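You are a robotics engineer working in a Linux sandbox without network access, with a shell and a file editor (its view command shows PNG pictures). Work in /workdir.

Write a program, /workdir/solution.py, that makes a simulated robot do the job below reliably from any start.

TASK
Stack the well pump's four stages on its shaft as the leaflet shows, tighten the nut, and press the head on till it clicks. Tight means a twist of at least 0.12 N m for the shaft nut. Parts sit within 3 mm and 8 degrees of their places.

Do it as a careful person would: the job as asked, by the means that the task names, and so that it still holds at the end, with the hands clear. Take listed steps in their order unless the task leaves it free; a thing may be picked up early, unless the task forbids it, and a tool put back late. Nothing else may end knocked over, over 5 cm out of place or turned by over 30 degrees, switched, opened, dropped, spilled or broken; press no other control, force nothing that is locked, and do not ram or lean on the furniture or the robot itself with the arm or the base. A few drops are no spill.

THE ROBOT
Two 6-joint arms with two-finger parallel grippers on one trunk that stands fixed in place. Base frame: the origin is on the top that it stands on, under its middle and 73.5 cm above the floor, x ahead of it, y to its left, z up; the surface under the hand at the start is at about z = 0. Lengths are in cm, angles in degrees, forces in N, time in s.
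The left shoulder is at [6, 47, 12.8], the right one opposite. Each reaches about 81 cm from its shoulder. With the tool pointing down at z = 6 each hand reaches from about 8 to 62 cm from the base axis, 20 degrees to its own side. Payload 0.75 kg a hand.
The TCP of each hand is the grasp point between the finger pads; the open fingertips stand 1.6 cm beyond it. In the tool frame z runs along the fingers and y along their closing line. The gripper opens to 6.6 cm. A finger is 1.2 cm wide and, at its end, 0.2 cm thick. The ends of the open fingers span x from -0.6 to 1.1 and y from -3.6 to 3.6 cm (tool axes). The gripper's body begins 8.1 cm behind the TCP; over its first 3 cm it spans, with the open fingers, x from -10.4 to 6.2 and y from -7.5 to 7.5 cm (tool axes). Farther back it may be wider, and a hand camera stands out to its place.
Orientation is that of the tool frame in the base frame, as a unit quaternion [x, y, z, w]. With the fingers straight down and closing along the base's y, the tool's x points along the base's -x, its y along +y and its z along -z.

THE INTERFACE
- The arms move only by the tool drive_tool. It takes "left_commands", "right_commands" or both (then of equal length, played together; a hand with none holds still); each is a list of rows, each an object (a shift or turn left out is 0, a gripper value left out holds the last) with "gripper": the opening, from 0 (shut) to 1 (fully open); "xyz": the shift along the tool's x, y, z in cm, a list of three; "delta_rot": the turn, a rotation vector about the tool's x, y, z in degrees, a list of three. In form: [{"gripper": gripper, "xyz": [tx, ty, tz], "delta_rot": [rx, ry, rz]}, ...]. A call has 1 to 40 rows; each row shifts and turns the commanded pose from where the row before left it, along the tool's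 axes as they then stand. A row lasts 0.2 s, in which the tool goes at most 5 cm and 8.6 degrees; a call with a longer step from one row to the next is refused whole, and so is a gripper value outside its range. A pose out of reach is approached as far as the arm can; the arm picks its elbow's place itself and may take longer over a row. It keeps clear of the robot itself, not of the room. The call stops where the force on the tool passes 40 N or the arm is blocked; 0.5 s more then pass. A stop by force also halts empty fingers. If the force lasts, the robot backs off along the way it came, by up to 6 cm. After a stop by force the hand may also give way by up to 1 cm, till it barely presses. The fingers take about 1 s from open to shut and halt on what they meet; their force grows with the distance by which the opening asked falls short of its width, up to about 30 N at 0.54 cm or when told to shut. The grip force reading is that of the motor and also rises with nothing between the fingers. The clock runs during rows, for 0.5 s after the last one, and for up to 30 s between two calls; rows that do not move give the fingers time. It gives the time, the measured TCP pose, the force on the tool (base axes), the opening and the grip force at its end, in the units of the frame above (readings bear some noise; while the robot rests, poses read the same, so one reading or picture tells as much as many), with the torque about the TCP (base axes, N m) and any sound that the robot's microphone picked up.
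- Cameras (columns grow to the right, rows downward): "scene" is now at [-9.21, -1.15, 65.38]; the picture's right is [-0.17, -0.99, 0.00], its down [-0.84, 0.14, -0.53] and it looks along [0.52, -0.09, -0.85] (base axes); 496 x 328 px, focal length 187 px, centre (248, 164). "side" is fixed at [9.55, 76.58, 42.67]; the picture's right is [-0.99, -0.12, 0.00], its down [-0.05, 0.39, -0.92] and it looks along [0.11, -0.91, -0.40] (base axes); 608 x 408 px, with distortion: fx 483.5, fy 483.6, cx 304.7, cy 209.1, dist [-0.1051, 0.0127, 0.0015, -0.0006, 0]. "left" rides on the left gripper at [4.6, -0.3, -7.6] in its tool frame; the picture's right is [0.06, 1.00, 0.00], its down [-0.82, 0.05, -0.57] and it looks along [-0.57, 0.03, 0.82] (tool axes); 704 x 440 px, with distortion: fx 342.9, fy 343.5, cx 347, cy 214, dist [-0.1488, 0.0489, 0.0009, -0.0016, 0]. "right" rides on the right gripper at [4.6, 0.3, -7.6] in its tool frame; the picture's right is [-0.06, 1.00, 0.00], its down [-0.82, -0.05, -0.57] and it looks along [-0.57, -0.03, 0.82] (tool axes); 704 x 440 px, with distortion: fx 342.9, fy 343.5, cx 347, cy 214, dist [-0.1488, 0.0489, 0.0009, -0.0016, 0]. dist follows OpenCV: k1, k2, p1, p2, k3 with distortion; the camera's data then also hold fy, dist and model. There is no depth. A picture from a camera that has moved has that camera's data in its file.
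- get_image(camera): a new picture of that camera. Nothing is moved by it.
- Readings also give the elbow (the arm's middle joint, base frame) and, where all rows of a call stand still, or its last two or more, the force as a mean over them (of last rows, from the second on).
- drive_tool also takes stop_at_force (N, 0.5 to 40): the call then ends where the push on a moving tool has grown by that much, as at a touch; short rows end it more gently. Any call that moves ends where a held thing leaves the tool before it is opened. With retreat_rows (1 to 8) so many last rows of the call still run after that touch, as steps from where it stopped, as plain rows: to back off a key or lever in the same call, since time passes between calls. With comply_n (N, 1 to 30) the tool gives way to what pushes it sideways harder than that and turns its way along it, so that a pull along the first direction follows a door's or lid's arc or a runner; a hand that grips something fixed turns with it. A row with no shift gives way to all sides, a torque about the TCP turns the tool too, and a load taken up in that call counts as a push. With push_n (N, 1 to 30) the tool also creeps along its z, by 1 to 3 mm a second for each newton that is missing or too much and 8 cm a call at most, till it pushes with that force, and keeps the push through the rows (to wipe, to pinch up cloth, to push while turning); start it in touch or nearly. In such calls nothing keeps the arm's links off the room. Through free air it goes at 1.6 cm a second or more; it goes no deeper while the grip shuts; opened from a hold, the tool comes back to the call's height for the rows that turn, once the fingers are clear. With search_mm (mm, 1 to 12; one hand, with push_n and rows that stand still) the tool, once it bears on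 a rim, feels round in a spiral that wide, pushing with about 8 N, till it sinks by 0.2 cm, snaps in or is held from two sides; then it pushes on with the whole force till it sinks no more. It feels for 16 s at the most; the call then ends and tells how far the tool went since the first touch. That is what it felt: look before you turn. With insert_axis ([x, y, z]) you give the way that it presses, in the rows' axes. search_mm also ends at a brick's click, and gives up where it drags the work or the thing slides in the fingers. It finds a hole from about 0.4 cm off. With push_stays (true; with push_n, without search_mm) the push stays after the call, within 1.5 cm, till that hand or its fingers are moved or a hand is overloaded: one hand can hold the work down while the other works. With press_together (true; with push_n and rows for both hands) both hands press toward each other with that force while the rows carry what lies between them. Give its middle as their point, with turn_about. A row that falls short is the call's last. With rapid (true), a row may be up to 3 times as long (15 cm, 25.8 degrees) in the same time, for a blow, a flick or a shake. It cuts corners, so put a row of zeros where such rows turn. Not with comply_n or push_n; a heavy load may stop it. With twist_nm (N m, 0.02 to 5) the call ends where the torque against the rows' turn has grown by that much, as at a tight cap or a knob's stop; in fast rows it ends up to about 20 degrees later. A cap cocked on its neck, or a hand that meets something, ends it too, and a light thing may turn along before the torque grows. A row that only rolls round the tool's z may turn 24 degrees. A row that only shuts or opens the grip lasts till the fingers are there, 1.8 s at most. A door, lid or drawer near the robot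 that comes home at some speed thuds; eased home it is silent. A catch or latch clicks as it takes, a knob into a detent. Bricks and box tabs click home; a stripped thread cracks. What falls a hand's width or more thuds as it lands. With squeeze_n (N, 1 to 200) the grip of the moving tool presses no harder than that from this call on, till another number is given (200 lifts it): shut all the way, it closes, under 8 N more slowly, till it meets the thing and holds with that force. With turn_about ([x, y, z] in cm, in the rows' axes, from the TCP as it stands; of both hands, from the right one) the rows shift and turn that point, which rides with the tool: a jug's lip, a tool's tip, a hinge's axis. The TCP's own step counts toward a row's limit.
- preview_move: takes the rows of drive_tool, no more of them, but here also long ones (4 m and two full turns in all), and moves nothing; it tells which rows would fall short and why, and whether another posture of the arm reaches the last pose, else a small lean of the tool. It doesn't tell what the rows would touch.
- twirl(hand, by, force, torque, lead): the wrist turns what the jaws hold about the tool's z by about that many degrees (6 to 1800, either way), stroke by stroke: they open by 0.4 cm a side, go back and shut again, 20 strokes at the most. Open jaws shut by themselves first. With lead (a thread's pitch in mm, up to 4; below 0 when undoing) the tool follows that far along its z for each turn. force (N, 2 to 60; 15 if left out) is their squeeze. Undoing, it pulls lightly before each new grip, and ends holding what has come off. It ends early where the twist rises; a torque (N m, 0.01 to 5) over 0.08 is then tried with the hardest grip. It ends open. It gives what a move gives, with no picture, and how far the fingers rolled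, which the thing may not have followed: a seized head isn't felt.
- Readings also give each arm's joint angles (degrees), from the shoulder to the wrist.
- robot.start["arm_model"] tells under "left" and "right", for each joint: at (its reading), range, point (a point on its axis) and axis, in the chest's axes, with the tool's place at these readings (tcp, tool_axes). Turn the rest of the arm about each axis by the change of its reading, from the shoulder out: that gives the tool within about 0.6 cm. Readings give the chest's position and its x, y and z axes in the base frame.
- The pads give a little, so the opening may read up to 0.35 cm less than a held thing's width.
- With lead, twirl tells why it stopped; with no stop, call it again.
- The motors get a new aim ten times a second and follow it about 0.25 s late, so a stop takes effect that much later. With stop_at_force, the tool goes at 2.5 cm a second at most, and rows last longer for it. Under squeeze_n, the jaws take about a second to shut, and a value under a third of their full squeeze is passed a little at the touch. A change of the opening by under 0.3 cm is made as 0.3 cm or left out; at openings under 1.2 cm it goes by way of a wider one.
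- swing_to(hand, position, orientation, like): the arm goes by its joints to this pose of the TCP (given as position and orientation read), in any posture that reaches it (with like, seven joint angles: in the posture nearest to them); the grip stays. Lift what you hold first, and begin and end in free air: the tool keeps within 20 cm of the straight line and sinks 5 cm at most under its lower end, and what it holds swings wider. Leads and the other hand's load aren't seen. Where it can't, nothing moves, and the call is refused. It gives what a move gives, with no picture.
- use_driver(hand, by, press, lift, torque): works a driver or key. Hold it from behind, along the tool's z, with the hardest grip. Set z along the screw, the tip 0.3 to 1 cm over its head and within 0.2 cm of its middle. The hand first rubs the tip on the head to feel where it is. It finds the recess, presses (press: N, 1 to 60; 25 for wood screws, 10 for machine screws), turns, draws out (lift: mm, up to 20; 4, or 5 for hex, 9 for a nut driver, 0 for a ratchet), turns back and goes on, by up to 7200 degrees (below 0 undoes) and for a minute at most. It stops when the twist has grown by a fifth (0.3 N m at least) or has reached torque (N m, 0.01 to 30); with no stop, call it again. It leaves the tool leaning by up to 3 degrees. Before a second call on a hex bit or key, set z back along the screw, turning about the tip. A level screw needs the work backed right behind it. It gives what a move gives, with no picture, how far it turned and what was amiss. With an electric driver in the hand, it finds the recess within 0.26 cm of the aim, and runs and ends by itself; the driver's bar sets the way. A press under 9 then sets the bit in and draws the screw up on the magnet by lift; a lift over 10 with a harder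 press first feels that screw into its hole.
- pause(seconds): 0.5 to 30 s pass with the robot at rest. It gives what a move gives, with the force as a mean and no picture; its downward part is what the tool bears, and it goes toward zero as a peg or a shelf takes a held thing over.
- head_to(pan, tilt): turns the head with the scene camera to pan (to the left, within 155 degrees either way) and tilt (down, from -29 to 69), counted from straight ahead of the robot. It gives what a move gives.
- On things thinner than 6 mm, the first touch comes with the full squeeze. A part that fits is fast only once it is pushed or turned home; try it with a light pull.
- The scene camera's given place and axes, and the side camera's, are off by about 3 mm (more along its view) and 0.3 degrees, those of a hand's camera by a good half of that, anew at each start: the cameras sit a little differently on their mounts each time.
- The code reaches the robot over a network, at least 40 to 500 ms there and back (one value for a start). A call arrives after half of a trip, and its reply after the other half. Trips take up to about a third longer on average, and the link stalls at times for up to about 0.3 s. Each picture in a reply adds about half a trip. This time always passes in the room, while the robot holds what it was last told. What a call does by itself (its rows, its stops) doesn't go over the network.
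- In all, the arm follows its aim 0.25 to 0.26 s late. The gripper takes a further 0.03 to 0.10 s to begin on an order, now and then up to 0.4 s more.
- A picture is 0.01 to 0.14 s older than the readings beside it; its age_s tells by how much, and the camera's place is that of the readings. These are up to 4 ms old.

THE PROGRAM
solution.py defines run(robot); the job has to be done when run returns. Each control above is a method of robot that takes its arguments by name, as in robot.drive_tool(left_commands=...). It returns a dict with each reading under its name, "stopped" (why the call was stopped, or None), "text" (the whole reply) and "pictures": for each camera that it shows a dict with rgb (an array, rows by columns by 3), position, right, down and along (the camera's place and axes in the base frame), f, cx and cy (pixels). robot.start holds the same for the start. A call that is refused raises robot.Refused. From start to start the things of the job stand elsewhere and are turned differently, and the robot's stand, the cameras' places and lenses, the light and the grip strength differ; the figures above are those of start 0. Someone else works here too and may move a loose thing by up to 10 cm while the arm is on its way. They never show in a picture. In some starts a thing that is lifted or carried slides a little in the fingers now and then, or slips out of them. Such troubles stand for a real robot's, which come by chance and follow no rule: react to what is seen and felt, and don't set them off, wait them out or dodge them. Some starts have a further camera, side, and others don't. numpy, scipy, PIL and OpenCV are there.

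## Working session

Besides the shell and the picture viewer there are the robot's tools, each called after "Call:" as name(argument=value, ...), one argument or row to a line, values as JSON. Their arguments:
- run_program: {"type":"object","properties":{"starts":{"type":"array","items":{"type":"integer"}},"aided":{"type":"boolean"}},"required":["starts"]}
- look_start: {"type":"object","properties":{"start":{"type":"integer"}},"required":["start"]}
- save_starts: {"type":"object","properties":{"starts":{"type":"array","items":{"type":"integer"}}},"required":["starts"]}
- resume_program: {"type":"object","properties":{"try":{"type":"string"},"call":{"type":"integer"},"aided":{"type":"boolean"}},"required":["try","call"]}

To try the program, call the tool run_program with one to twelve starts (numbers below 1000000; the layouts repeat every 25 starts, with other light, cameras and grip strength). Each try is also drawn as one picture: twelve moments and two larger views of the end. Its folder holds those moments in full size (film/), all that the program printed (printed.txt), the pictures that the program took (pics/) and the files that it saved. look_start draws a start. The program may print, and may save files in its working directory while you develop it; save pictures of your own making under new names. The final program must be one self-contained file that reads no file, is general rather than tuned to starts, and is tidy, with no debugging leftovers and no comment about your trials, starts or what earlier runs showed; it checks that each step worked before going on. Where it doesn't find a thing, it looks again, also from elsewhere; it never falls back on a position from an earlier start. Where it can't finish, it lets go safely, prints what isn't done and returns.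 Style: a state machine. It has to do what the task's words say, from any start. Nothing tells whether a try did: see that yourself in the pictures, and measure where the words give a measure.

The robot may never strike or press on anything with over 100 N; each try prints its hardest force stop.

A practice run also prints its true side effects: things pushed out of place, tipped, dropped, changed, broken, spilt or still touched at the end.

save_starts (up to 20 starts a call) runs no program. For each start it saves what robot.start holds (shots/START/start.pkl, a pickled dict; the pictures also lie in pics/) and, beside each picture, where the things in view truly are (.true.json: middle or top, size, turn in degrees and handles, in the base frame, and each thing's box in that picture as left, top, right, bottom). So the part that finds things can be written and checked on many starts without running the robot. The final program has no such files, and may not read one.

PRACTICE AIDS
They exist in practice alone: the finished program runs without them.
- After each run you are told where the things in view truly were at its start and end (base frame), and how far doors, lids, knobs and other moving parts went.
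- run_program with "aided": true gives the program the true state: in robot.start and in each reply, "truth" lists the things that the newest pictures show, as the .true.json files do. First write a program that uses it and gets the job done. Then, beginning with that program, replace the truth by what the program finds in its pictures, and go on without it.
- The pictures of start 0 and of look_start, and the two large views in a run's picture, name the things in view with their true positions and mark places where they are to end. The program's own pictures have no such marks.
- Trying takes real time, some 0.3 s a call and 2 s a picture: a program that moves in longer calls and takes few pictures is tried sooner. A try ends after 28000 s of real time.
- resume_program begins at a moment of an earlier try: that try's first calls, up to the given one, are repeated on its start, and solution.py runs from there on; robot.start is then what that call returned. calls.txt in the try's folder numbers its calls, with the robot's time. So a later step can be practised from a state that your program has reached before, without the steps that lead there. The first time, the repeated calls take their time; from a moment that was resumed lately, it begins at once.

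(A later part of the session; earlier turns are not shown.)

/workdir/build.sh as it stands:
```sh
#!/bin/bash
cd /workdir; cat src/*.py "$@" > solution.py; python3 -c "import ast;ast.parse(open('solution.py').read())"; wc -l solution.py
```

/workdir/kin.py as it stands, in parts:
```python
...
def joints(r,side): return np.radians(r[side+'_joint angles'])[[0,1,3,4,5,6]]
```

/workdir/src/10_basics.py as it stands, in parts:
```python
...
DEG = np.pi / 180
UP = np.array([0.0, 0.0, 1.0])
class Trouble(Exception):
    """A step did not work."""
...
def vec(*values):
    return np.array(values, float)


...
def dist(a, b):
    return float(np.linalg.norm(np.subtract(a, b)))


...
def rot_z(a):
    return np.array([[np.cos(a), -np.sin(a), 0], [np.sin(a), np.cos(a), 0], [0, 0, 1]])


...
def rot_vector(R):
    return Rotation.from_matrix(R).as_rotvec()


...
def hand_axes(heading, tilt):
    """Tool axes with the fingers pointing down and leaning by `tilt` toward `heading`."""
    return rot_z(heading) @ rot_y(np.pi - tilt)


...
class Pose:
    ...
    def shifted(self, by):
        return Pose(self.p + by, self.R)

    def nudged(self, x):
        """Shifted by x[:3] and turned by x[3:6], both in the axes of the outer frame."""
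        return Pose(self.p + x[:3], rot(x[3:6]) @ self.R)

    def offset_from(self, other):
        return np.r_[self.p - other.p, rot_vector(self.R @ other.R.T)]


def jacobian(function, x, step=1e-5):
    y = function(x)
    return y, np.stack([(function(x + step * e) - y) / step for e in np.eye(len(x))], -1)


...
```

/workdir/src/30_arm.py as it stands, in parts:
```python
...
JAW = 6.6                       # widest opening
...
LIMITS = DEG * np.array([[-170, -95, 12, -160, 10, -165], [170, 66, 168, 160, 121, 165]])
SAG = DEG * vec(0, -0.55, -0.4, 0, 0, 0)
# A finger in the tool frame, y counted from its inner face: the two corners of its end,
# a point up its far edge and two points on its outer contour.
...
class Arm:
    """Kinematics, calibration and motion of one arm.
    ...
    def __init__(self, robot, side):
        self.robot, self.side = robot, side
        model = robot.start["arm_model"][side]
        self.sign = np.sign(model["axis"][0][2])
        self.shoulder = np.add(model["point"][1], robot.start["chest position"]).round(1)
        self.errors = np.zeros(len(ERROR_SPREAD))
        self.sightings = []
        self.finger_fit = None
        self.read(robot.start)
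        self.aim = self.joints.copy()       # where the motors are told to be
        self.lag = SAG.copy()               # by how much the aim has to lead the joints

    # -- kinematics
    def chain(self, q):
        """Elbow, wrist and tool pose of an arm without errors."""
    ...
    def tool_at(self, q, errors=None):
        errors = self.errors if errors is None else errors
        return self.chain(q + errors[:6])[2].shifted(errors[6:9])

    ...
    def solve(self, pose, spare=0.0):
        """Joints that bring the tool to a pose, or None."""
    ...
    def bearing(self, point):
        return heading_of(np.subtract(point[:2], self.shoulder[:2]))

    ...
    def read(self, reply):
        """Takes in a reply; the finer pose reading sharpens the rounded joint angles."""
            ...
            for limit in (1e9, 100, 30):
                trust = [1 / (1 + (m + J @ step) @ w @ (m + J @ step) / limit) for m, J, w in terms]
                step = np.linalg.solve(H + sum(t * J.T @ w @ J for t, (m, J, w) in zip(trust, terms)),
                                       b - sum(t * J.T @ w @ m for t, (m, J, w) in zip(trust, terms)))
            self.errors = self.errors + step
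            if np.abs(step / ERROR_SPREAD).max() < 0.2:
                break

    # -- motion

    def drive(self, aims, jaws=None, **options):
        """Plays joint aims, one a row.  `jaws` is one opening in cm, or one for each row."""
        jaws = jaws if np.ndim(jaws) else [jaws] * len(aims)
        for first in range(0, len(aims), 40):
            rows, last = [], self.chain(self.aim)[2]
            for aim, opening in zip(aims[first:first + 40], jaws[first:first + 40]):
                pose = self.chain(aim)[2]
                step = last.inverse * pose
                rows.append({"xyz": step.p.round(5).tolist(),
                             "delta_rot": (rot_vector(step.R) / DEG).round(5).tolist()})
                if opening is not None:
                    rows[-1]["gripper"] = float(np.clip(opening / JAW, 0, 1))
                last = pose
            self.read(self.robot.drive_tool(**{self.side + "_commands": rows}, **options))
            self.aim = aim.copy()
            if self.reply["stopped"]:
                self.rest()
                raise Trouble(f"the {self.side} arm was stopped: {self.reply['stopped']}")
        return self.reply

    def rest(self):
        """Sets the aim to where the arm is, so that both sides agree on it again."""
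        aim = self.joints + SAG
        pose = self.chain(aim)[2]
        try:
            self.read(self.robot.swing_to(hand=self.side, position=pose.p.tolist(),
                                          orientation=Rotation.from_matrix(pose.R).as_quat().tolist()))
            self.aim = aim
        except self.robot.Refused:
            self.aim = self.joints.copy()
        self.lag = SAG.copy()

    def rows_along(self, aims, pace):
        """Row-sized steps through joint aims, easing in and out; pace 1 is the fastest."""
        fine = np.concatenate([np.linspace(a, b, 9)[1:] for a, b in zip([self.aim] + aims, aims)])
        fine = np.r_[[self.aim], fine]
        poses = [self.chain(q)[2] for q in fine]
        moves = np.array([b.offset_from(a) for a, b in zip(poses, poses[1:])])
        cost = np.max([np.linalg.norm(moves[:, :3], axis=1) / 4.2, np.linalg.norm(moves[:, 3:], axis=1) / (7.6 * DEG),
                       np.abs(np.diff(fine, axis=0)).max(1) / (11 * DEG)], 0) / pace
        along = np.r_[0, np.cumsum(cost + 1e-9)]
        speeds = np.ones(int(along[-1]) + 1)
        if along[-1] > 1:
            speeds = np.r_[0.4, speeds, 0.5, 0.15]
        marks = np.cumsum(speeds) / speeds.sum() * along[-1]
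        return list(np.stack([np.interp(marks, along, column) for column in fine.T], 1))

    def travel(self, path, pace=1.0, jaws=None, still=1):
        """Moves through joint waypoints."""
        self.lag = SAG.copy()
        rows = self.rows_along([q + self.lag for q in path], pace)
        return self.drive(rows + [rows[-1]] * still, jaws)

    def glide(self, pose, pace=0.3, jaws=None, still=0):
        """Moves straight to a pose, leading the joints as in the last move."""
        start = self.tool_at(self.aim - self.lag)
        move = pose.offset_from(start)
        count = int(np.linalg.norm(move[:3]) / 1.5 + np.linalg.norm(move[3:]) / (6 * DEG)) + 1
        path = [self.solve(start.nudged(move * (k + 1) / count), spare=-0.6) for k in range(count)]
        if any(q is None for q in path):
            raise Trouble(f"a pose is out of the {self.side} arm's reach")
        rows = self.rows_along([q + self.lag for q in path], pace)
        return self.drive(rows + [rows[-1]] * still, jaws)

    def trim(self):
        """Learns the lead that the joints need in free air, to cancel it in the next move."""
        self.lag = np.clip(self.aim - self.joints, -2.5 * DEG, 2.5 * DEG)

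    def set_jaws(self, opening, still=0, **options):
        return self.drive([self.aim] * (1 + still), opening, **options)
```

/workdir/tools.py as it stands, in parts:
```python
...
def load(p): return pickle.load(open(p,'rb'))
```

View /workdir/v.png

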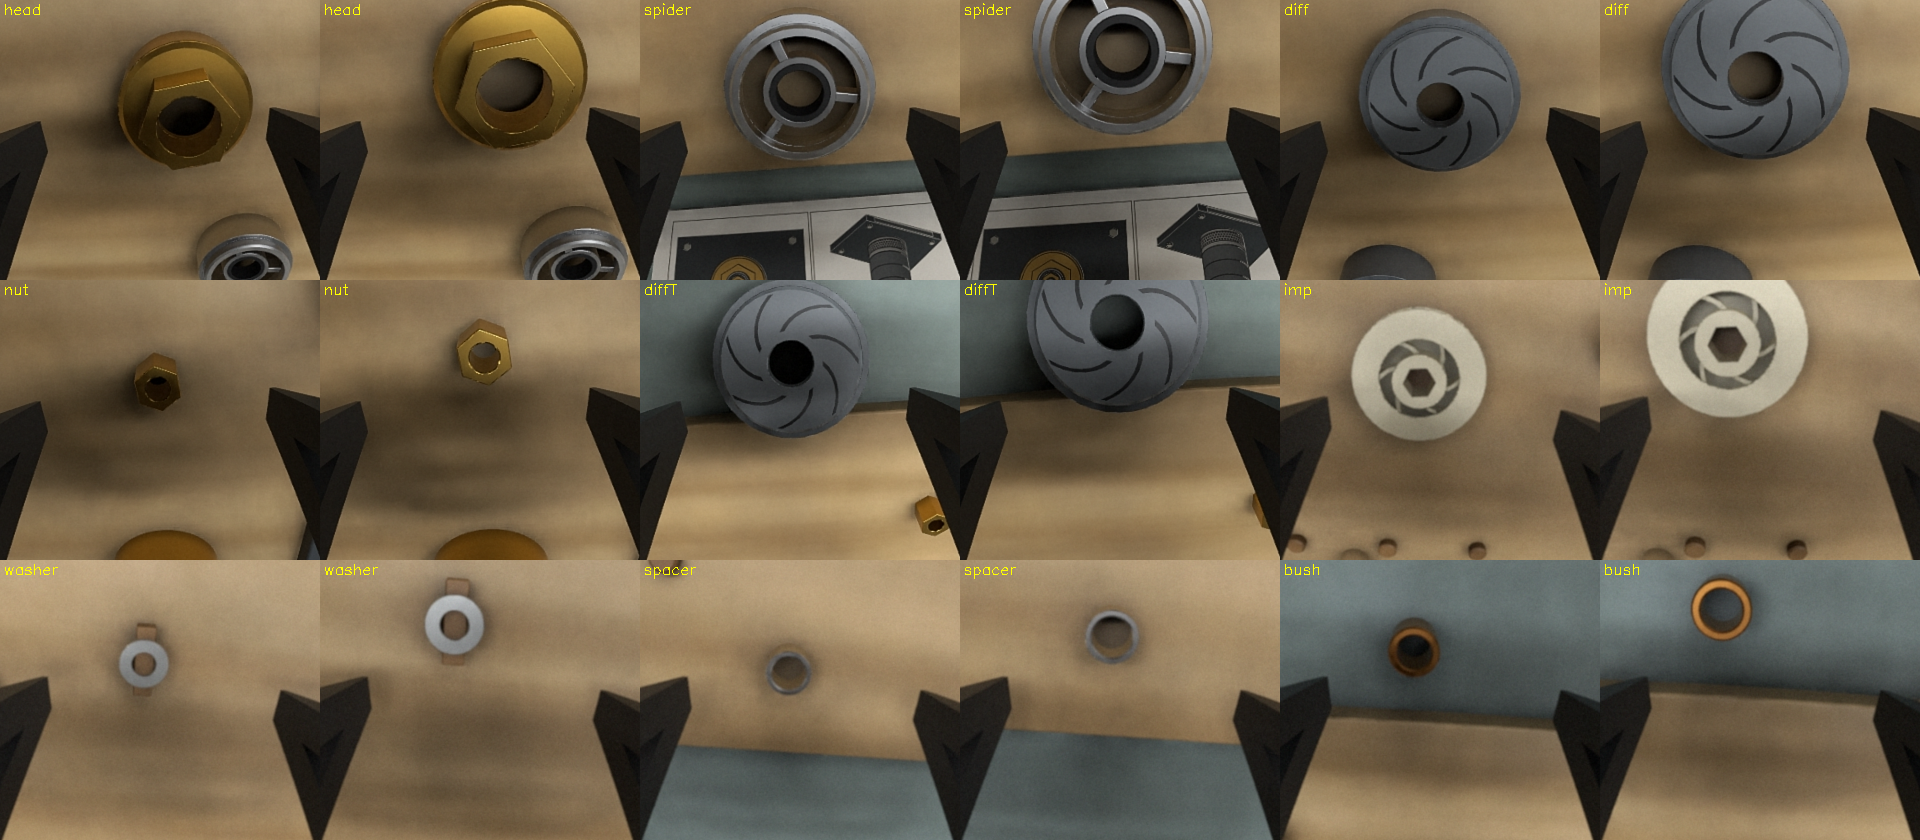

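```bash
cd /workdir && python3 - <<'E'
s=open('src/30_arm.py').read()
i=s.index("    # -- motion")
s=s[:i]+'''    # -- motion

    def lead(self, q, way):
        """By how much the aim has to lead the joints: against gravity and, going `way`, friction."""
        reach = dist(self.chain(q)[2].p[:2], self.shoulder[:2])
        sag = vec(0, -0.0195 * reach, -0.45, 0, 0, 0)
        friction = vec(0.15, 0.012 * reach, 0.3, 0.15, 0.1, 0.15)
        return DEG * sag + self.bias + way * DEG * friction * self.stickiness

    def drive(self, aims, jaws=None, **options):
        """Plays joint aims, one a row.  `jaws` is one opening in cm, or one for each row."""
        jaws = jaws if np.ndim(jaws) else [jaws] * len(aims)
        for first in range(0, len(aims), 40):
            rows, last = [], self.chain(self.aim)[2]
            for aim, opening in zip(aims[first:first + 40], jaws[first:first + 40]):
                pose = self.chain(aim)[2]
                step = last.inverse * pose
                rows.append({"xyz": step.p.round(5).tolist(),
                             "delta_rot": (rot_vector(step.R) / DEG).round(5).tolist()})
                if opening is not None:
                    rows[-1]["gripper"] = float(np.clip(opening / JAW, 0, 1))
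                last = pose
            self.read(self.robot.drive_tool(**{self.side + "_commands": rows}, **options))
            self.aim = aim.copy()
            if self.reply["stopped"]:
                why = self.reply["stopped"]
                self.rest()
                raise Trouble(f"the {self.side} arm was stopped: {why}")
        return self.reply

    def rest(self):
        """Sets the aim to where the arm is, so that both sides agree on it again."""
        aim = self.joints + self.lead(self.joints, 0)
        pose = self.chain(aim)[2]
        try:
            self.read(self.robot.swing_to(hand=self.side, position=pose.p.tolist(),
                                          orientation=Rotation.from_matrix(pose.R).as_quat().tolist()))
            self.aim = aim
        except self.robot.Refused:
            self.aim = self.joints.copy()

    def rows_along(self, aims, pace):
        """Row-sized steps through joint aims, easing in and out; pace 1 is the fastest."""
        fine = np.concatenate([np.linspace(a, b, 9)[1:] for a, b in zip([self.aim] + aims, aims)])
        fine = np.r_[[self.aim], fine]
        poses = [self.chain(q)[2] for q in fine]
        moves = np.array([b.offset_from(a) for a, b in zip(poses, poses[1:])])
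        cost = np.max([np.linalg.norm(moves[:, :3], axis=1) / 4.2, np.linalg.norm(moves[:, 3:], axis=1) / (7.6 * DEG),
                       np.abs(np.diff(fine, axis=0)).max(1) / (11 * DEG)], 0) / pace
        along = np.r_[0, np.cumsum(cost + 1e-9)]
        speeds = np.ones(int(along[-1]) + 1)
        if along[-1] > 1:
            speeds = np.r_[0.4, speeds, 0.5, 0.15]
        marks = np.cumsum(speeds) / speeds.sum() * along[-1]
        return list(np.stack([np.interp(marks, along, column) for column in fine.T], 1))

    def follow(self, path, pace=1.0, jaws=None, still=1):
        """Moves through joint waypoints."""
        aims, way, last = [], np.zeros(6), self.joints
        for q in path:
            moving = np.abs(q - last) > 0.04 * DEG
            way, last = np.where(moving, np.sign(q - last), way), np.where(moving, q, last)
            aims.append(q + self.lead(q, way))
        self.last_move = self.joints, path[-1], way
        rows = self.rows_along(aims, pace)
        return self.drive(rows + [rows[-1]] * still, jaws)

    def straight(self, start, goal, spacing=0.7):
        """Joint waypoints along a straight move."""
        move = goal.offset_from(start)
        count = int(np.linalg.norm(move[:3]) / spacing + np.linalg.norm(move[3:]) / (6 * DEG)) + 1
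        return self.through([start.nudged(move * (k + 1) / count) for k in range(count)])

    def through(self, poses):
        path = [self.solve(pose, spare=-0.6) for pose in poses]
        if any(q is None for q in path):
            raise Trouble(f"a pose is out of the {self.side} arm's reach")
        return path

    def glide(self, *poses, pace=0.3, jaws=None, still=1):
        """Moves in straight lines through poses."""
        path = [q for a, b in zip((self.tool,) + poses, poses) for q in self.straight(a, b)]
        return self.follow(path, pace, jaws, still)

    def trim(self):
        """Learns from the last move, made in free air, what lead the joints need."""
        start, goal, way = self.last_move
        stuck = np.abs(self.joints - start) < 0.02 * DEG
        miss = np.clip(goal - self.joints + stuck * way * 0.07 * DEG, -1.5 * DEG, 1.5 * DEG)
        wanted, friction = self.lead(goal, way) + miss, self.lead(goal, 1) - self.lead(goal, 0)
        self.stickiness = np.clip(self.stickiness * (1 + 0.3 * way * miss / friction), 0.5, 2.0)
        self.bias = np.clip(self.bias + wanted - self.lead(goal, way), -2 * DEG, 2 * DEG)

    def settle(self, goal, point, across, height=0.15, tries=8):
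        """Corrects the arm till a point of the tool is within `across` and `height` of its goal."""
        def miss(q):
            tool = self.tool_at(q)
            return np.r_[(tool(point) - goal(point)) / vec(across, across, height),
                         rot_vector(tool.R @ goal.R.T) / (1.2 * DEG)]
        for _ in range(tries):
            error, J = jacobian(miss, self.joints)
            if max(np.hypot(*error[:2]), abs(error[2]), np.linalg.norm(error[3:])) < 1:
                return True
            step = -np.linalg.solve(J.T @ J + np.diag((DEG * vec(1, 1, 1, 4, 4, 4)) ** -2), J.T @ error)
            self.follow([self.joints + step], 0.5)
            self.trim()
        return False

    def set_jaws(self, opening, still=0, **options):
        return self.drive([self.aim] * (1 + still), opening, **options)


'''
s=s.replace('''        self.lag = SAG.copy()               # by how much the aim has to lead the joints
''','''        self.bias, self.stickiness = np.zeros(6), np.ones(6)        # learnt corrections of the lead
        self.last_move = None
''').replace("SAG = DEG * vec(0, -0.55, -0.4, 0, 0, 0)\n","")
open('src/30_arm.py','w').write(s)
E
cat > dev/e7.py <<'E'

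import pickle
def run(robot):
    rng=np.random.default_rng(1)
    A=Arm(robot,'right'); L=Arm(robot,'left')
    for B in (A,L):
        out=np.sign(B.shoulder[1])*10*DEG
        t=B.tool
        B.follow([B.solve(Pose(t.p*vec(1,1,0)+rot_z(B.bearing(t.p))@vec(-3,0,26),t.R)),B.solve(Pose(B.shoulder*vec(1,1,0)+rot_z(out)@vec(24,0,25),hand_axes(out,0)))])
    PAD=vec(.31,0,1.6)
    for k in range(10):
        p=vec(35,-10,25)+rng.normal(0,1,3)*vec(4,4,.3) if k<6 else vec(30,-35,14)+rng.normal(0,1,3)*vec(5,4,.3)
        h=A.bearing(p)+rng.uniform(-30,30)*DEG
        g=Pose(p,hand_axes(h,33*DEG))
        def err(g): return (rot_z(-A.bearing(p))@(A.tool(PAD)-g(PAD))).round(2),(rot_vector(A.tool.R@g.R.T)/DEG).round(1)
        q=A.solve(g.shifted(2*UP))
        if q is None: continue
        A.follow([q],still=2); print(k,'travel',*err(g.shifted(2*UP))); A.trim()
        A.glide(g); print('   glide',*err(g)); A.trim()
        for i in range(7):
            if A.settle(g,PAD,0.04,tries=1): break
            s,go,way=A.last_move
            print('   settle',*err(g),'want',((go-s)/DEG).round(2),'got',((A.joints-s)/DEG).round(2))
        g2=A.tool.shifted(-1*UP); A.glide(g2); print('   down',*err(g2),'bias',(A.bias/DEG).round(2),A.stickiness.round(2))
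        g2=g2.shifted(-2*UP); A.glide(g2); print('   down',*err(g2))
E
./build.sh dev/e7.py
```

```text
674 solution.py
```

Call:
run_program(
  starts=[0],
)

```text
start 0: the program ran to its end; ended at 162 s after 105 calls; force stops 0; side effects: none; picture: runs/009_start0/film.png
truly, at the start (base frame, cm): stage impeller middle [25.2, 4.0, 2.4], turned -90.0 degrees; steel spacer middle [46.8, -2.2, 1.8], turned -55.0 degrees; stage diffuser middle [15.7, -31.3, 2.0], turned 87.0 degrees; stage impeller middle [25.2, 13.2, 2.4], turned -78.0 degrees; steel spacer middle [45.4, 10.1, 1.8], turned -84.0 degrees; stage diffuser middle [20.9, -15.3, 2.6], turned -47.0 degrees; stage impeller middle [34.4, 4.0, 2.4], turned -66.0 degrees; steel spacer middle [44.7, -7.5, 1.8], turned 57.0 degrees; stage diffuser middle [34.5, -38.9, 2.6], turned -98.0 degrees; stage impeller middle [34.4, 13.2, 2.4], turned -54.0 degrees; steel spacer middle [47.7, 21.4, 1.8], turned 51.0 degrees; stage diffuser middle [46.6, -43.0, 2.6], turned 53.0 degrees; bronze bush middle [15.8, 21.6, 0.8], turned -61.0 degrees; bearing spider middle [47.1, -21.1, 2.5], turned -9.0 degrees; shaft washer middle [32.2, 21.5, 2.1], turned -90.0 degrees; shaft nut middle [24.9, -24.2, 2.0], turned -24.0 degrees
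truly, at the end (base frame, cm): stage impeller middle [25.2, 4.0, 2.4], turned -90.0 degrees; steel spacer middle [46.8, -2.2, 1.8], turned -55.0 degrees; stage diffuser middle [15.7, -31.3, 2.0], turned 87.0 degrees; stage impeller middle [25.2, 13.2, 2.4], turned -78.0 degrees; steel spacer middle [45.4, 10.1, 1.8], turned -84.0 degrees; stage diffuser middle [20.9, -15.3, 2.6], turned -47.0 degrees; stage impeller middle [34.4, 4.0, 2.4], turned -66.0 degrees; steel spacer middle [44.7, -7.5, 1.8], turned 57.0 degrees; stage diffuser middle [34.5, -38.9, 2.6], turned -98.0 degrees; stage impeller middle [34.4, 13.2, 2.4], turned -54.0 degrees; steel spacer middle [47.7, 21.4, 1.8], turned 51.0 degrees; stage diffuser middle [46.6, -43.0, 2.6], turned 53.0 degrees; bronze bush middle [15.8, 21.6, 0.8], turned -61.0 degrees; bearing spider middle [47.1, -21.1, 2.5], turned -9.0 degrees; shaft washer middle [32.2, 21.5, 2.1], turned -90.0 degrees; shaft nut middle [24.9, -24.2, 2.0], turned -24.0 degrees
   0.11 -0.42]
   down [0.21 0.17 3.38] [-0.   0.3  0.9] bias [-1.93  2.    2.   -0.69 -2.   -0.57] [0.5  2.   2.   1.06 2.   2.  ]
   down [0.29 0.15 3.96] [ 0.2 -0.6  1.2]
8 travel [-0.03  0.28  3.55] [-0.9 -0.7  2.3]
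   glide [ 0.44 -0.06  4.44] [-0.3 -1.8  1.6]
   settle [-0.13 -0.06  4.07] [-1.2  0.8 -0.3] want [-0.9   3.37  4.3   0.71 -3.99  3.22] got [-0.29  0.7  -0.87  2.    2.59  0.02]
   settle [-0.05 -0.24  4.05] [-1.7  1.3 -0.2] want [-0.76  3.08  4.65 -0.57 -6.01  2.53] got [-0.68  0.55 -0.62  0.73  0.44 -1.31]
   settle [-0.05 -0.31  4.06] [-1.8  1.4 -0.3] want [-0.45  2.77  4.83 -0.4  -6.08  2.84] got [-0.17  0.01 -0.05  0.09  0.05 -0.15]
   settle [-0.07 -0.33  4.02] [-1.9  1.5 -0.4] want [-0.37  2.76  4.85 -0.33 -6.14  2.8 ] got [-0.01  0.07 -0.01 -0.01  0.08  0.04]
   settle [-0.08 -0.34  4.04] [-1.9  1.5 -0.4] want [-0.36  2.71  4.83 -0.32 -6.19  2.77] got [ 0.01  0.01 -0.06 -0.02  0.13 -0.01]
   settle [-0.07 -0.34  4.06] [-1.9  1.5 -0.4] want [-0.36  2.71  4.87 -0.28 -6.27  2.78] got [-0.    0.   -0.03 -0.   -0.   -0.  ]
   settle [-0.06 -0.33  4.08] [-1.9  1.5 -0.4] want [-0.36  2.72  4.88 -0.27 -6.25  2.77] got [ 0.01  0.01 -0.05  0.01  0.03 -0.01]
   down [ 0.45 -0.24  3.78] [-0.6 -1.5 -0.1] bias [-2.  2.  2. -2. -2.  2.] [2. 2. 2. 2. 2. 2.]
   down [ 0.45 -0.21  4.26] [ 0.2 -1.7  0. ]
9 travel [ 0.38 -0.16  3.78] [ 1.  -0.5 -1.1]
   glide [0.26 0.37 3.78] [ 0.6 -0.4  1.2]
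   settle [-0.26  0.27  3.44] [-0.8  2.8  1.8] want [ 0.13  2.31  4.78 -0.82 -4.39  0.19] got [ 0.39  1.37 -1.18 -1.5   3.01  0.71]
   settle [-0.25  0.28  3.39] [-1.   3.6  1.6] want [ 0.07  1.77  5.22 -0.01 -6.56  0.26] got [ 0.33  0.64 -0.44 -0.45  0.53  0.75]
   settle [-0.23  0.31  3.46] [-0.8  3.9  1.6] want [ 0.02  1.48  5.34 -0.   -6.74  0.06] got [-0.25  0.24 -0.3   0.36  0.37 -0.25]
   settle [-0.25  0.31  3.44] [-1.   4.1  2. ] want [ 0.07  1.41  5.49 -0.12 -6.85 -0.03] got [-0.    0.23 -0.18 -0.03  0.3  -0.41]
   settle [-0.24  0.31  3.45] [-0.9  4.3  1.8] want [ 0.04  1.31  5.55 -0.07 -7.01  0.31] got [ 0.01  0.09 -0.09 -0.03  0.09  0.28]
   settle [-0.17  0.23  3.44] [-1.1  4.6  1.8] want [ 0.05  1.27  5.58 -0.09 -7.03  0.1 ] got [-0.01  0.43 -0.28 -0.21  0.14  0.1 ]
   settle [-0.13  0.32  3.43] [-1.   4.7  1.7] want [ 0.06  1.09  5.66  0.07 -6.92  0.05] got [ 0.24  0.17 -0.09 -0.    0.02  0.33]
   down [0.21 0.4  3.41] [0.5 0.2 1.5] bias [-1.33  2.    2.   -1.33 -2.   -0.24] [0.69 2.   2.   0.81 2.   0.63]
   down [0.26 0.33 3.64] [ 0.3 -0.1  1.2]
```

```bash
cd /workdir && head -70 runs/009_start0/printed.txt | cut -c1-190; sed -n 50,64p runs/009_start0/calls.txt | cut -c1-200
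```

```text
0 travel [-0.41 -0.08  0.96] [ 0.6 -0.7 -0.1]
   glide [ 0.11  0.05 -0.03] [ 0.  -0.1  0.2]
   settle [-0.07  0.07  0.36] [ 0.2 -0.1 -0. ] want [-0.07 -0.11  0.03 -0.04  0.25  0.15] got [-0.05 -0.48  0.01  0.08  0.3   0.26]
   settle [-0.01 -0.13 -0.19] [-0.2 -0.1 -0.1] want [-0.01  0.3   0.15 -0.12 -0.2  -0.08] got [-0.11  0.35  0.39 -0.21 -0.38 -0.22]
   settle [0.12 0.03 0.48] [ 0.8 -0.5 -0.1] want [ 0.06 -0.11 -0.1   0.23  0.03  0.  ] got [ 0.03 -0.41 -0.3   0.49 -0.3  -0.09]
   settle [-0.04  0.07 -0.15] [-0.1  0.4  0. ] want [ 0.04  0.3   0.16 -0.29  0.37  0.12] got [ 0.03  0.47  0.17 -0.11  0.57  0.2 ]
   settle [-0.06 -0.09 -0.14] [-0.4 -0.1  0.1] want [-0.   -0.11 -0.07 -0.16 -0.12 -0.07] got [ 0.03 -0.01 -0.11 -0.56  0.09 -0.02]
   settle [-0.05  0.02 -0.06] [-0.1  0.2  0.1] want [ 0.   -0.07 -0.03  0.31 -0.15  0.02] got [-0.03 -0.03 -0.01  0.41  0.01 -0.06]
   settle [0.05 0.05 0.02] [0.2 0.  0.1] want [ 0.01 -0.04 -0.01 -0.03 -0.16  0.03] got [ 0.01 -0.01 -0.02  0.16 -0.26 -0.13]
   down [ 0.11 -0.03  0.06] [ 0.2 -0.2 -0.2] bias [ 0.13  0.91  0.03 -0.21 -0.09  0.35] [1.14 1.2  0.89 0.5  1.55 0.59]
   down [ 0.12 -0.08  0.11] [ 0.3 -0.1 -0.5]
1 travel [-0.15  0.15 -0.08] [ 0. -0. -0.]
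   glide [0.1  0.03 0.37] [ 0.6 -0.3  0. ]
   settle [-0.09 -0.11 -0.1 ] [-0.5  0.2 -0. ] want [ 0.02  0.21  0.16 -0.11  0.29  0.02] got [-0.04  0.3   0.09 -0.28  0.69 -0.03]
   settle [-0.01 -0.04 -0.04] [-0.3  0.3 -0.1] want [ 0.06 -0.06  0.01  0.15 -0.32  0.05] got [ 0.01  0.13 -0.28  0.18  0.11  0.03]
   settle [ 0.1  -0.01 -0.18] [ 0.   0.1 -0.1] want [ 0.05 -0.09  0.09 -0.   -0.18  0.  ] got [ 0.02 -0.03  0.46  0.   -0.83  0.11]
   settle [ 0.11 -0.1   0.26] [-0.1 -0.2 -0.1] want [ 0.04 -0.2  -0.06 -0.05  0.27 -0.06] got [ 0.01 -0.02 -0.78 -0.28  0.75  0.01]
   settle [ 0.05  0.19 -0.15] [-0.2  0.1  0.3] want [ 0.04  0.04  0.25  0.23  0.12 -0.08] got [ 0.25 -0.    0.71  0.19 -0.52 -0.12]
   settle [-0.16 -0.04  0.04] [-0.2  0.2 -0.1] want [-0.16 -0.16 -0.03 -0.13  0.1   0.16] got [-0.24 -0.33  0.03 -0.02  0.44  0.07]
   settle [ 0.05 -0.03  0.  ] [ 0.3  0.1 -0.1] want [ 0.02  0.12  0.02  0.04 -0.45 -0.01] got [-0.12  0.15  0.01  0.33 -0.61 -0.05]
   down [ 0.15 -0.1   0.15] [-0.  -0.5 -0. ] bias [ 0.28  1.05 -0.11 -0.25  0.14  0.1 ] [0.5  1.27 0.5  0.94 0.54 0.95]
   down [0.09 0.05 0.11] [ 0.2 -0.2 -0.2]
2 travel [-0.01  0.14  0.11] [-0.1  0.1  0.1]
   glide [0.01 0.07 0.18] [ 0.3 -0.2  0.1]
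   settle [ 0.04 -0.14 -0.01] [-0.2 -0.5 -0.3] want [-0.04  0.16  0.03 -0.09  0.11  0.06] got [ 0.05  0.19  0.02 -0.78 -0.01  0.5 ]
   settle [-0.04  0.03 -0.06] [-0.2 -0.   0.1] want [-0.03 -0.01 -0.03  0.51  0.16 -0.26] got [-0.02  0.01 -0.02  0.59  0.3  -0.49]
   settle [-0.04  0.12 -0.04] [0.  0.1 0.1] want [-0.06 -0.01 -0.04  0.05 -0.1   0.08] got [-0.01 -0.   -0.02  0.28  0.   -0.04]
   settle [ 0.04 -0.07  0.  ] [ 0.1 -0.1 -0.1] want [-0.07 -0.   -0.03 -0.18 -0.09  0.08] got [-0.18  0.   -0.   -0.1  -0.24  0.03]
   settle [-0.06 -0.02 -0.05] [-0.1  0.1 -0.1] want [ 0.07 -0.01 -0.02  0.03  0.14 -0.03] got [ 0.1   0.01 -0.04 -0.1   0.36  0.16]
   settle [-0.02  0.02  0.  ] [-0.1 -0.1  0.4] want [ 0.01 -0.   -0.02  0.03 -0.16 -0.1 ] got [ 0.   -0.02 -0.01  0.11 -0.12 -0.55]
   down [0.14 0.06 0.21] [ 0.4 -0.1  0. ] bias [ 0.02  1.09  0.06  0.06 -0.19  0.26] [1.13 1.17 0.59 0.66 0.61 0.5 ]
   down [0.15 0.03 0.18] [0.3 0.  0.1]
3 travel [ 0.29 -0.1   0.1 ] [ 0.4 -0.3 -0.3]
   glide [-0.03  0.06  0.12] [ 0.1  0.2 -0.2]
   settle [-0.01 -0.02 -0.21] [ 0.1 -0.   0.3] want [-0.03  0.1   0.08 -0.12 -0.12 -0.17] got [-0.19  0.02  0.62  0.23 -0.72 -0.75]
   settle [-0.14  0.02  0.02] [ 0.1 -0.2 -0.2] want [ 0.07 -0.1  -0.2  -0.11  0.14  0.32] got [ 0.29 -0.35  0.01 -0.62  0.23  0.97]
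   settle [-0.05 -0.03 -0.21] [-0.1 -0.1  0.3] want [-0.07  0.2  -0.13  0.11 -0.2  -0.24] got [-0.25  0.33 -0.01  0.5  -0.11 -0.95]
   settle [ 0.05 -0.08  0.02] [ 0.3 -0.2 -0.1] want [ 0.05 -0.08 -0.2  -0.04  0.03  0.34] got [ 0.   -0.02 -0.3  -0.19  0.01  0.55]
   settle [0.04 0.05 0.16] [ 0.4  0.1 -0. ] want [ 0.08  0.01 -0.05  0.08  0.22 -0.1 ] got [ 0.06 -0.02 -0.27  0.29  0.31 -0.08]
   settle [ 0.07 -0.03 -0.  ] [-0.  -0.1 -0.1] want [ 0.02  0.1   0.08 -0.21  0.11 -0.03] got [ 0.08  0.22 -0.04 -0.47  0.1   0.24]
   settle [0.01 0.06 0.11] [ 0.1 -0.1  0.2] want [-0.   -0.07  0.04  0.12  0.12 -0.13] got [ 0.01 -0.19  0.04  0.3   0.02 -0.44]
   down [-0.   -0.08  0.1 ] [-0.  -0.2 -0.1] bias [ 0.23  1.03 -0.05 -0.1   0.26  0.23] [0.78 1.05 0.76 0.5  0.85 0.5 ]
   down [ 0.15 -0.02  0.12] [ 0.1 -0.  -0.2]
4 travel [-0.13  0.06 -0.16] [-0.3  0.4 -0. ]
   glide [0.13 0.05 0.13] [ 0.3 -0.3  0.2]
   settle [-0.01 -0.07 -0.07] [ 0.  -0.  -0.4] want [-0.02  0.03  0.05 -0.01  0.38  0.1 ] got [ 0.01  0.03  0.21 -0.32  0.27  0.67]
   settle [-0.07 -0.02  0.  ] [ 0.  -0.  -0.3] want [ 0.01 -0.04 -0.06  0.18 -0.   -0.41] got [ 0.02 -0.11 -0.03  0.12  0.13 -0.19]
   settle [-0.03  0.01  0.02] [ 0.1 -0.1 -0.1] want [-0.02  0.06 -0.03  0.08 -0.15 -0.26] got [ 0.03  0.01 -0.01 -0.01 -0.1  -0.09]
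   down [0.11 0.08 0.22] [ 0.4 -0.2  0.3] bias [ 0.09  1.13 -0.18  0.27  0.16 -0.5 ] [0.94 1.02 0.72 1.18 0.96 1.27]
   down [0.18 0.1  0.15] [ 0.4 -0.1  0.4]
5 travel [ 0.04  0.06 -0.14] [0.3 0.  0.3]
   glide [0.08 0.01 0.21] [ 0.2 -0.1  0.2]
   settle [-0.08  0.04 -0.16] [-0.2  0.2  0.2] want [ 0.05  0.06  0.16 -0.21  0.08  0.24] got [ 0.07  0.01  0.51 -0.15 -0.04  0.13]
   settle [ 0.02 -0.1   0.09] [-0.  -0.1 -0. ] want [-0.01 -0.09 -0.09 -0.03 -0.22  0.09] got [-0.09 -0.04 -0.34 -0.15 -0.01  0.14]
   settle [ 0.1  -0.11 -0.13] [-0.2  0.1 -0. ] want [ 0.08  0.04  0.09  0.09  0.01 -0.  ] got [ 0.    0.32 -0.06  0.    0.    0.01]
   settle [0.   0.04 0.11] [0.1 0.2 0.1] want [ 0.07 -0.2   0.03  0.09  0.17 -0.01] got [ 0.06 -0.28 -0.02  0.24  0.18 -0.04]
   settle [ 0.   -0.02  0.09] [-0.   0.   0.1] want [ 0.03  0.03  0.11 -0.18 -0.11  0.04] got [-0.01 -0.01  0.03 -0.15 -0.06 -0.05]
   down [0.08 0.12 0.03] [ 0.1 -0.2  0.2] bias [ 0.48  1.03 -0.02 -0.29 -0.    0.44] [1.37 0.95 1.07 0.69 2.   0.63]
   down [0.09 0.11 0.15] [0.1 0.  0. ]
6 travel [0.06 0.25 0.02] [ 0.4 -0.8  0.4]
   glide [0.11 0.4  1.8 ] [ 1.  -0.7  0.5]
   settle [0.11 0.4  1.78] [ 1.1 -0.6  0.3] want [-0.3  -0.18  3.16  0.26 -0.97  1.28] got [-0.55 -0.08  0.02  0.1  -0.32 -0.26]
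   settle [0.11 0.4  1.77] [ 1.1 -0.6  0.3] want [-0.28 -0.14  3.12  0.25 -0.92  1.09] got [ 0.   -0.    0.01  0.   -0.01  0.  ]
   settle [0.11 0.38 1.75] [ 1.  -0.6  0.3] want [-0.28 -0.14  3.1   0.24 -0.92  1.09] got [-0.    0.02  0.05 -0.    0.01  0.  ]
   settle [0.01 0.46 1.74] [ 1.9 -0.4 -0.5] want [-0.27 -0.15  3.06  0.25 -0.93  1.09] got [ 2.3  -0.17  0.02 -0.07  1.11  2.99]
   settle [0.18 0.29 1.86] [ 1.5 -1.   0.2] want [-0.26 -0.13  3.18 -0.06 -0.88  0.06] got [-0.7  -0.31  0.01 -0.53 -0.11 -1.7 ]
   settle [0.17 0.36 1.84] [ 2.  -0.9 -0.2] want [-0.27 -0.04  3.15  0.59 -1.12  0.99] got [ 0.25 -0.01  0.01  0.03 -0.04  0.83]
   settle [0.13 0.3  1.79] [ 1.9 -0.8 -0.5] want [-0.26 -0.03  3.15  0.51 -0.94  0.43] got [-0.05 -0.06  0.08  0.09  0.11  0.19]
   down [0.03 0.51 1.58] [2.  0.1 0. ] bias [-2.   -0.19  2.    2.   -2.    2.  ] [2.   1.54 2.   2.   2.   2.  ]
   down [0.01 0.61 3.72] [3.  0.1 0.2]
50 75.3 s drive_tool
51 76.3 s drive_tool
52 78.1 s drive_tool
53 81.1 s drive_tool
54 82.9 s drive_tool
55 83.9 s drive_tool
56 84.9 s drive_tool
57 85.9 s drive_tool
58 86.9 s drive_tool
59 87.9 s drive_tool
60 89.7 s drive_tool
61 91.5 s drive_tool
62 95.7 s drive_tool
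63 96.9 s drive_tool
64 97.7 s drive_tool
```

View /workdir/runs/009_start0/film.png

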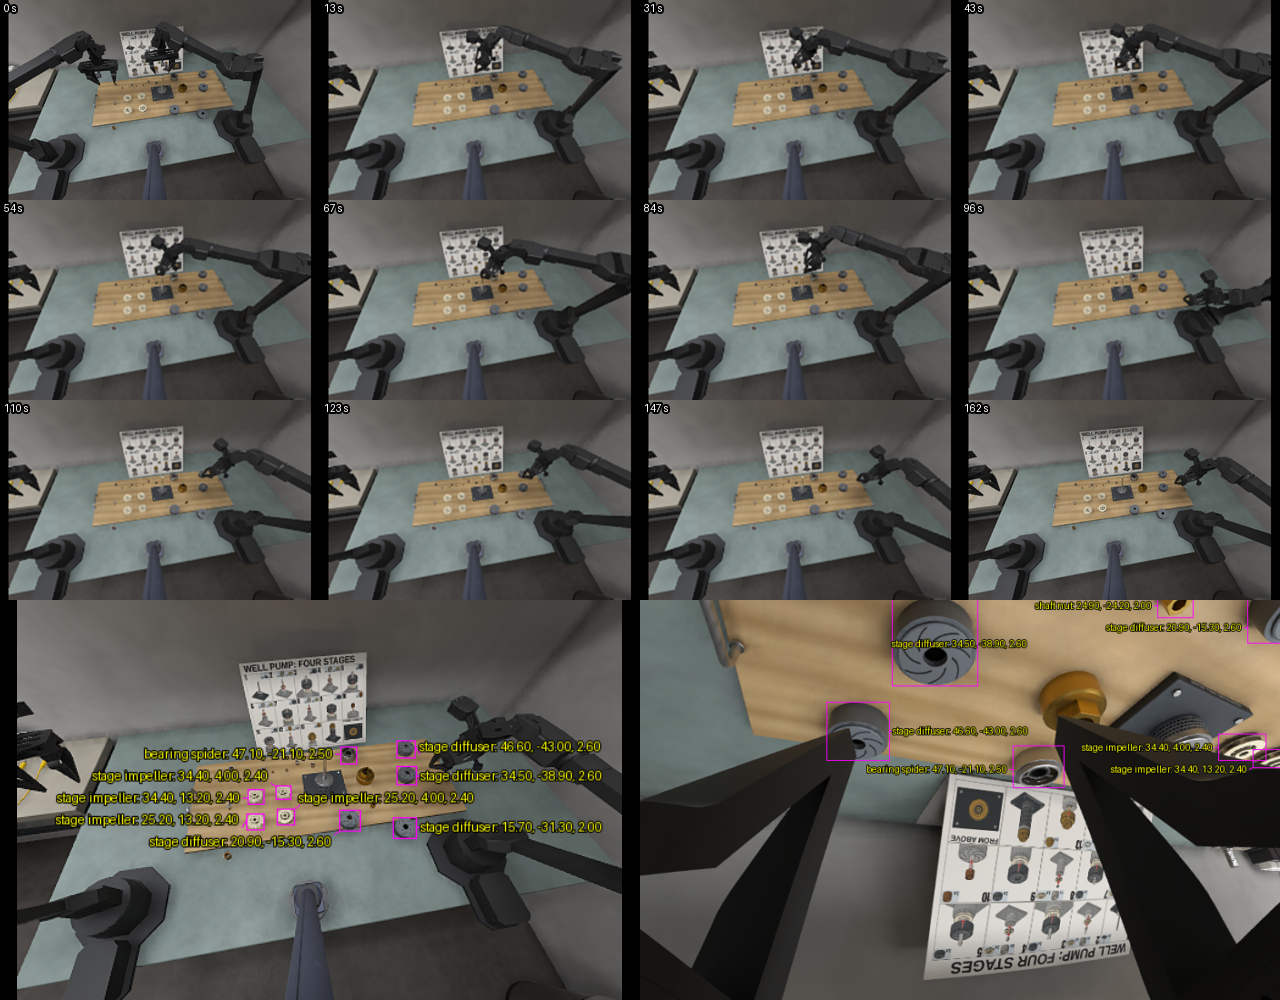

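```bash
cd /workdir && cat > dev/e8.py <<'E'

import pickle
def run(robot):
    A=Arm(robot,'right'); L=Arm(robot,'left')
    for B in (A,L):
        out=np.sign(B.shoulder[1])*10*DEG
        t=B.tool
        B.follow([B.solve(Pose(t.p*vec(1,1,0)+rot_z(B.bearing(t.p))@vec(-3,0,26),t.R)),B.solve(Pose(B.shoulder*vec(1,1,0)+rot_z(out)@vec(24,0,25),hand_axes(out,0)))])
        B.rest()
    # near-base limit
    for b in (0,45,80):
      for tilt in (33,15,0):
        for z in (12,3):
          for r in (30,26,22,18,14):
            g=Pose(A.shoulder*vec(1,1,0)+rot_z(b*DEG)@vec(r,0,z),hand_axes(b*DEG,tilt*DEG))
            q=A.solve(g)
            st=A.chain(A.aim)[2].inverse*g
            t=robot.preview_move(right_commands=[dict(xyz=st.p.tolist(),delta_rot=(rot_vector(st.R)/DEG).tolist())])['text']
            if 'short' in t or q is None:
                print(b,tilt,z,r,None if q is None else (q/DEG).round(0),t[:260]); break
    g=Pose(vec(35,-10,25),hand_axes(50*DEG,33*DEG))
    A.follow([A.solve(g)],still=3)
    D=[]
    for j,st in ((4,0.1),(3,0.1),(0,0.05)):
        for s in [1]*12+[-1]*14+[1]*14:
            a=A.aim.copy(); a[j]+=s*st*DEG
            A.drive([a,a]); D.append((j,a,A.joints.copy()))
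    pickle.dump(D,open('d.pkl','wb'))
E
./build.sh dev/e8.py
```

```text
677 solution.py
```

Call:
run_program(
  starts=[0],
)

```text
start 0: the program ran to its end; ended at 139 s after 203 calls; force stops 0; side effects: none; picture: runs/010_start0/film.png
truly, at the start (base frame, cm): stage impeller middle [25.2, 4.0, 2.4], turned -90.0 degrees; steel spacer middle [46.8, -2.2, 1.8], turned -55.0 degrees; stage diffuser middle [15.7, -31.3, 2.0], turned 87.0 degrees; stage impeller middle [25.2, 13.2, 2.4], turned -78.0 degrees; steel spacer middle [45.4, 10.1, 1.8], turned -84.0 degrees; stage diffuser middle [20.9, -15.3, 2.6], turned -47.0 degrees; stage impeller middle [34.4, 4.0, 2.4], turned -66.0 degrees; steel spacer middle [44.7, -7.5, 1.8], turned 57.0 degrees; stage diffuser middle [34.5, -38.9, 2.6], turned -98.0 degrees; stage impeller middle [34.4, 13.2, 2.4], turned -54.0 degrees; steel spacer middle [47.7, 21.4, 1.8], turned 51.0 degrees; stage diffuser middle [46.6, -43.0, 2.6], turned 53.0 degrees; bronze bush middle [15.8, 21.6, 0.8], turned -61.0 degrees; bearing spider middle [47.1, -21.1, 2.5], turned -9.0 degrees; shaft washer middle [32.2, 21.5, 2.1], turned -90.0 degrees; shaft nut middle [24.9, -24.2, 2.0], turned -24.0 degrees
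truly, at the end (base frame, cm): stage impeller middle [25.2, 4.0, 2.4], turned -90.0 degrees; steel spacer middle [46.8, -2.2, 1.8], turned -55.0 degrees; stage diffuser middle [15.7, -31.3, 2.0], turned 87.0 degrees; stage impeller middle [25.2, 13.2, 2.4], turned -78.0 degrees; steel spacer middle [45.4, 10.1, 1.8], turned -84.0 degrees; stage diffuser middle [20.9, -15.3, 2.6], turned -47.0 degrees; stage impeller middle [34.4, 4.0, 2.4], turned -66.0 degrees; steel spacer middle [44.7, -7.5, 1.8], turned 57.0 degrees; stage diffuser middle [34.5, -38.9, 2.6], turned -98.0 degrees; stage impeller middle [34.4, 13.2, 2.4], turned -54.0 degrees; steel spacer middle [47.7, 21.4, 1.8], turned 51.0 degrees; stage diffuser middle [46.6, -43.0, 2.6], turned 53.0 degrees; bronze bush middle [15.8, 21.6, 0.8], turned -61.0 degrees; bearing spider middle [47.1, -21.1, 2.5], turned -9.0 degrees; shaft washer middle [32.2, 21.5, 2.1], turned -90.0 degrees; shaft nut middle [24.9, -24.2, 2.0], turned -24.0 degrees
0 33 3 30 None every row is in reach
0 15 3 14 [  0. -43. 167.   0.  42.   0.] right hand would fall short: row 1 (row 1: the arm would meet the robot's body; short by 1.9 cm and 1.0 degrees; no clear posture reaches the last pose from here; it does with the tool turned by [0.0, 15.0, 0.0] degrees about the base axes)
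45 33 3 30 None every row is in reach
45 15 3 14 [ 45. -43. 167.   0.  42.  -0.] right hand would fall short: row 1 (row 1: the arm would meet the robot's body; short by 2.7 cm and 5.0 degrees; no clear posture reaches the last pose from here; it does with the tool turned by [-11.0, 11.0, 0.0] degrees about the base axes)
80 33 3 30 None every row is in reach
80 15 3 14 [ 80. -43. 167.  -0.  42.   0.] right hand would fall short: row 1 (row 1: the arm would meet the robot's body; short by 8.3 cm and 20.0 degrees; no clear posture reaches the last pose from here; it does with the tool turned by [-12.0, -8.0, -3.0] degrees about the base axes)
```

```bash
cd /workdir && cat > fake.py <<'E'
import pickle
class Fake:
    class Refused(Exception): pass
    def __init__(s,n=0): s.start=pickle.load(open(f'/workdir/shots/{n}/start.pkl','rb'))
E
python3 - <<'E'
exec(open('solution.py').read())
from fake import Fake
np.set_printoptions(suppress=True,linewidth=200)
A=Arm(Fake(),'right')
rng=np.random.default_rng(1)
for k in range(10):
    p=vec(35,-10,25)+rng.normal(0,1,3)*vec(4,4,.3) if k<6 else vec(30,-35,14)+rng.normal(0,1,3)*vec(5,4,.3)
    h=A.bearing(p)+rng.uniform(-30,30)*DEG
    g=Pose(p,hand_axes(h,33*DEG))
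    if k>=6: print(p.round(1),[ (A.solve(g.shifted(z*UP))/DEG).round(1) for z in (2,0)], A.chain(A.solve(g))[1]-A.shoulder)
print(Fake().start['arm_model']['right'])
D=pickle.load(open('runs/010_start0/d.pkl','rb'))
for j in (4,3,0):
    d=[x for x in D if x[0]==j]
    a=np.array([x[1] for x in d])/DEG; q=np.array([x[2] for x in d])/DEG
    print(j,'aim',(a[:,j]-a[0,j]).round(2)); print('  q',(q[:,j]-a[0,j]).round(2)); print('  others range',np.ptp(q,axis=0).round(2))
E
```

```text
[ 16.4 -42.6  13.9] [array([ 96.1, -72.8, 152.6, -33.2,  96.6,  81.4]), array([ 96.1, -73.7, 156.5, -33. ,  94.1,  83. ])] [-0.27794067  2.61831135 17.89581961]
[ 31.1 -34.1  14.6] [array([ 22.6, -33.4, 138.3,   9.6,  43. , -17.2]), array([ 22.6, -32. , 141.5,  10.5,  38.5, -18.4])] [16.11369843  6.69566532 18.58360287]
[ 28.1 -26.8  14.2] [array([ 56.3, -25.5, 134. , -28.5,  49.3,  56.1]), array([ 56.3, -23.9, 136.9, -30.5,  45.4,  59.1])] [11.59383124 17.4023985  18.14226214]
[ 27.4 -41.6  14.1] [array([  6.1, -47.7, 146.5,  11.7,  49.9, -21.6]), array([  6.1, -46.7, 150. ,  12.6,  45.5, -22.9])] [11.39180767  1.22053861 17.99849067]
{'at': [53.41, 24.68, 0.0, 54.57, 0.07, 101.76, 53.11], 'range': [[-175.0, 175.0], [-104.0, 70.0], [0.0, 0.0], [2.0, 178.0], [-175.0, 175.0], [-105.0, 126.0], [-175.0, 175.0]], 'point': [[6.0, -47.0, -4.8], [6.0, -47.0, 0.0], [6.0, -47.0, 0.0], [16.69, -32.6, 24.78], [28.41, -16.82, 28.51], [34.26, -8.93, 30.37], [34.14, -9.07, 19.9]], 'axis': [[0.0, 0.0, 1.0], [-0.8029, 0.5961, 0.0], [0.0, 0.0, 0.0], [-0.8029, 0.5961, 0.0], [0.5857, 0.7888, 0.1865], [-0.803, 0.5959, 0.0012], [-0.0114, -0.0134, -0.9998]], 'slides': [False, False, False, False, False, False, False], 'tcp': [34.04, -9.2, 10.4], 'tool_axes': [[-0.9999, -0.0046, 0.0107], [-0.0048, 0.9999, -0.0134],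 [-0.0106, -0.0134, -0.9999]]}
4 aim [ 0.   0.1  0.2  0.3  0.4  0.5  0.6  0.7  0.8  0.9  1.   1.1  1.   0.9  0.8  0.7  0.6  0.5  0.4  0.3  0.2  0.1  0.  -0.1 -0.2 -0.3 -0.2 -0.1  0.   0.1  0.2  0.3  0.4  0.5  0.6  0.7  0.8  0.9  1.
  1.1]
  q [ 0.04  0.   -0.1   0.24  0.26  0.34  0.34  1.16  1.16  1.16  1.16  1.15  1.14  1.14  1.18  1.18  1.16  0.71  0.71  0.71  0.57  0.57  0.57  0.29  0.29  0.29  0.29  0.29  0.29  0.29  0.29  0.28  0.28
  0.28  0.74  0.74  0.74  0.74  0.74  1.5 ]
  others range [0.16 0.6  0.76 0.64 1.59 0.31]
3 aim [ 0.   0.1  0.2  0.3  0.4  0.5  0.6  0.7  0.8  0.9  1.   1.1  1.   0.9  0.8  0.7  0.6  0.5  0.4  0.3  0.2  0.1  0.  -0.1 -0.2 -0.3 -0.2 -0.1  0.   0.1  0.2  0.3  0.4  0.5  0.6  0.7  0.8  0.9  1.
  1.1]
  q [-0.16 -0.16 -0.01 -0.01 -0.01 -0.01 -0.01  0.3   0.34  0.32  0.55  0.62  0.81  0.79  0.79  0.48  0.49  0.48  0.46  0.4   0.01  0.01  0.01  0.01 -0.01 -0.3  -0.3  -0.3  -0.3  -0.3   0.1   0.1   0.1
  0.11  0.13  0.76  0.76  0.79  0.79  0.79]
  others range [0.1  0.15 0.3  1.11 0.48 0.22]
0 aim [ 0.    0.05  0.1   0.15  0.2   0.25  0.3   0.35  0.4   0.45  0.5   0.55  0.5   0.45  0.4   0.35  0.3   0.25  0.2   0.15  0.1   0.05  0.   -0.05 -0.1  -0.15 -0.1  -0.05  0.    0.05  0.1   0.15  0.2
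  0.25  0.3   0.35  0.4   0.45  0.5   0.55]
  q [0.1  0.11 0.11 0.22 0.23 0.24 0.41 0.41 0.43 0.4  0.41 0.61 0.6  0.61 0.61 0.6  0.6  0.4  0.39 0.39 0.39 0.4  0.37 0.36 0.29 0.28 0.28 0.27 0.27 0.27 0.27 0.27 0.27 0.37 0.37 0.37 0.38 0.39 0.39
 0.54]
  others range [0.51 0.13 0.22 0.37 0.12 0.6 ]
```

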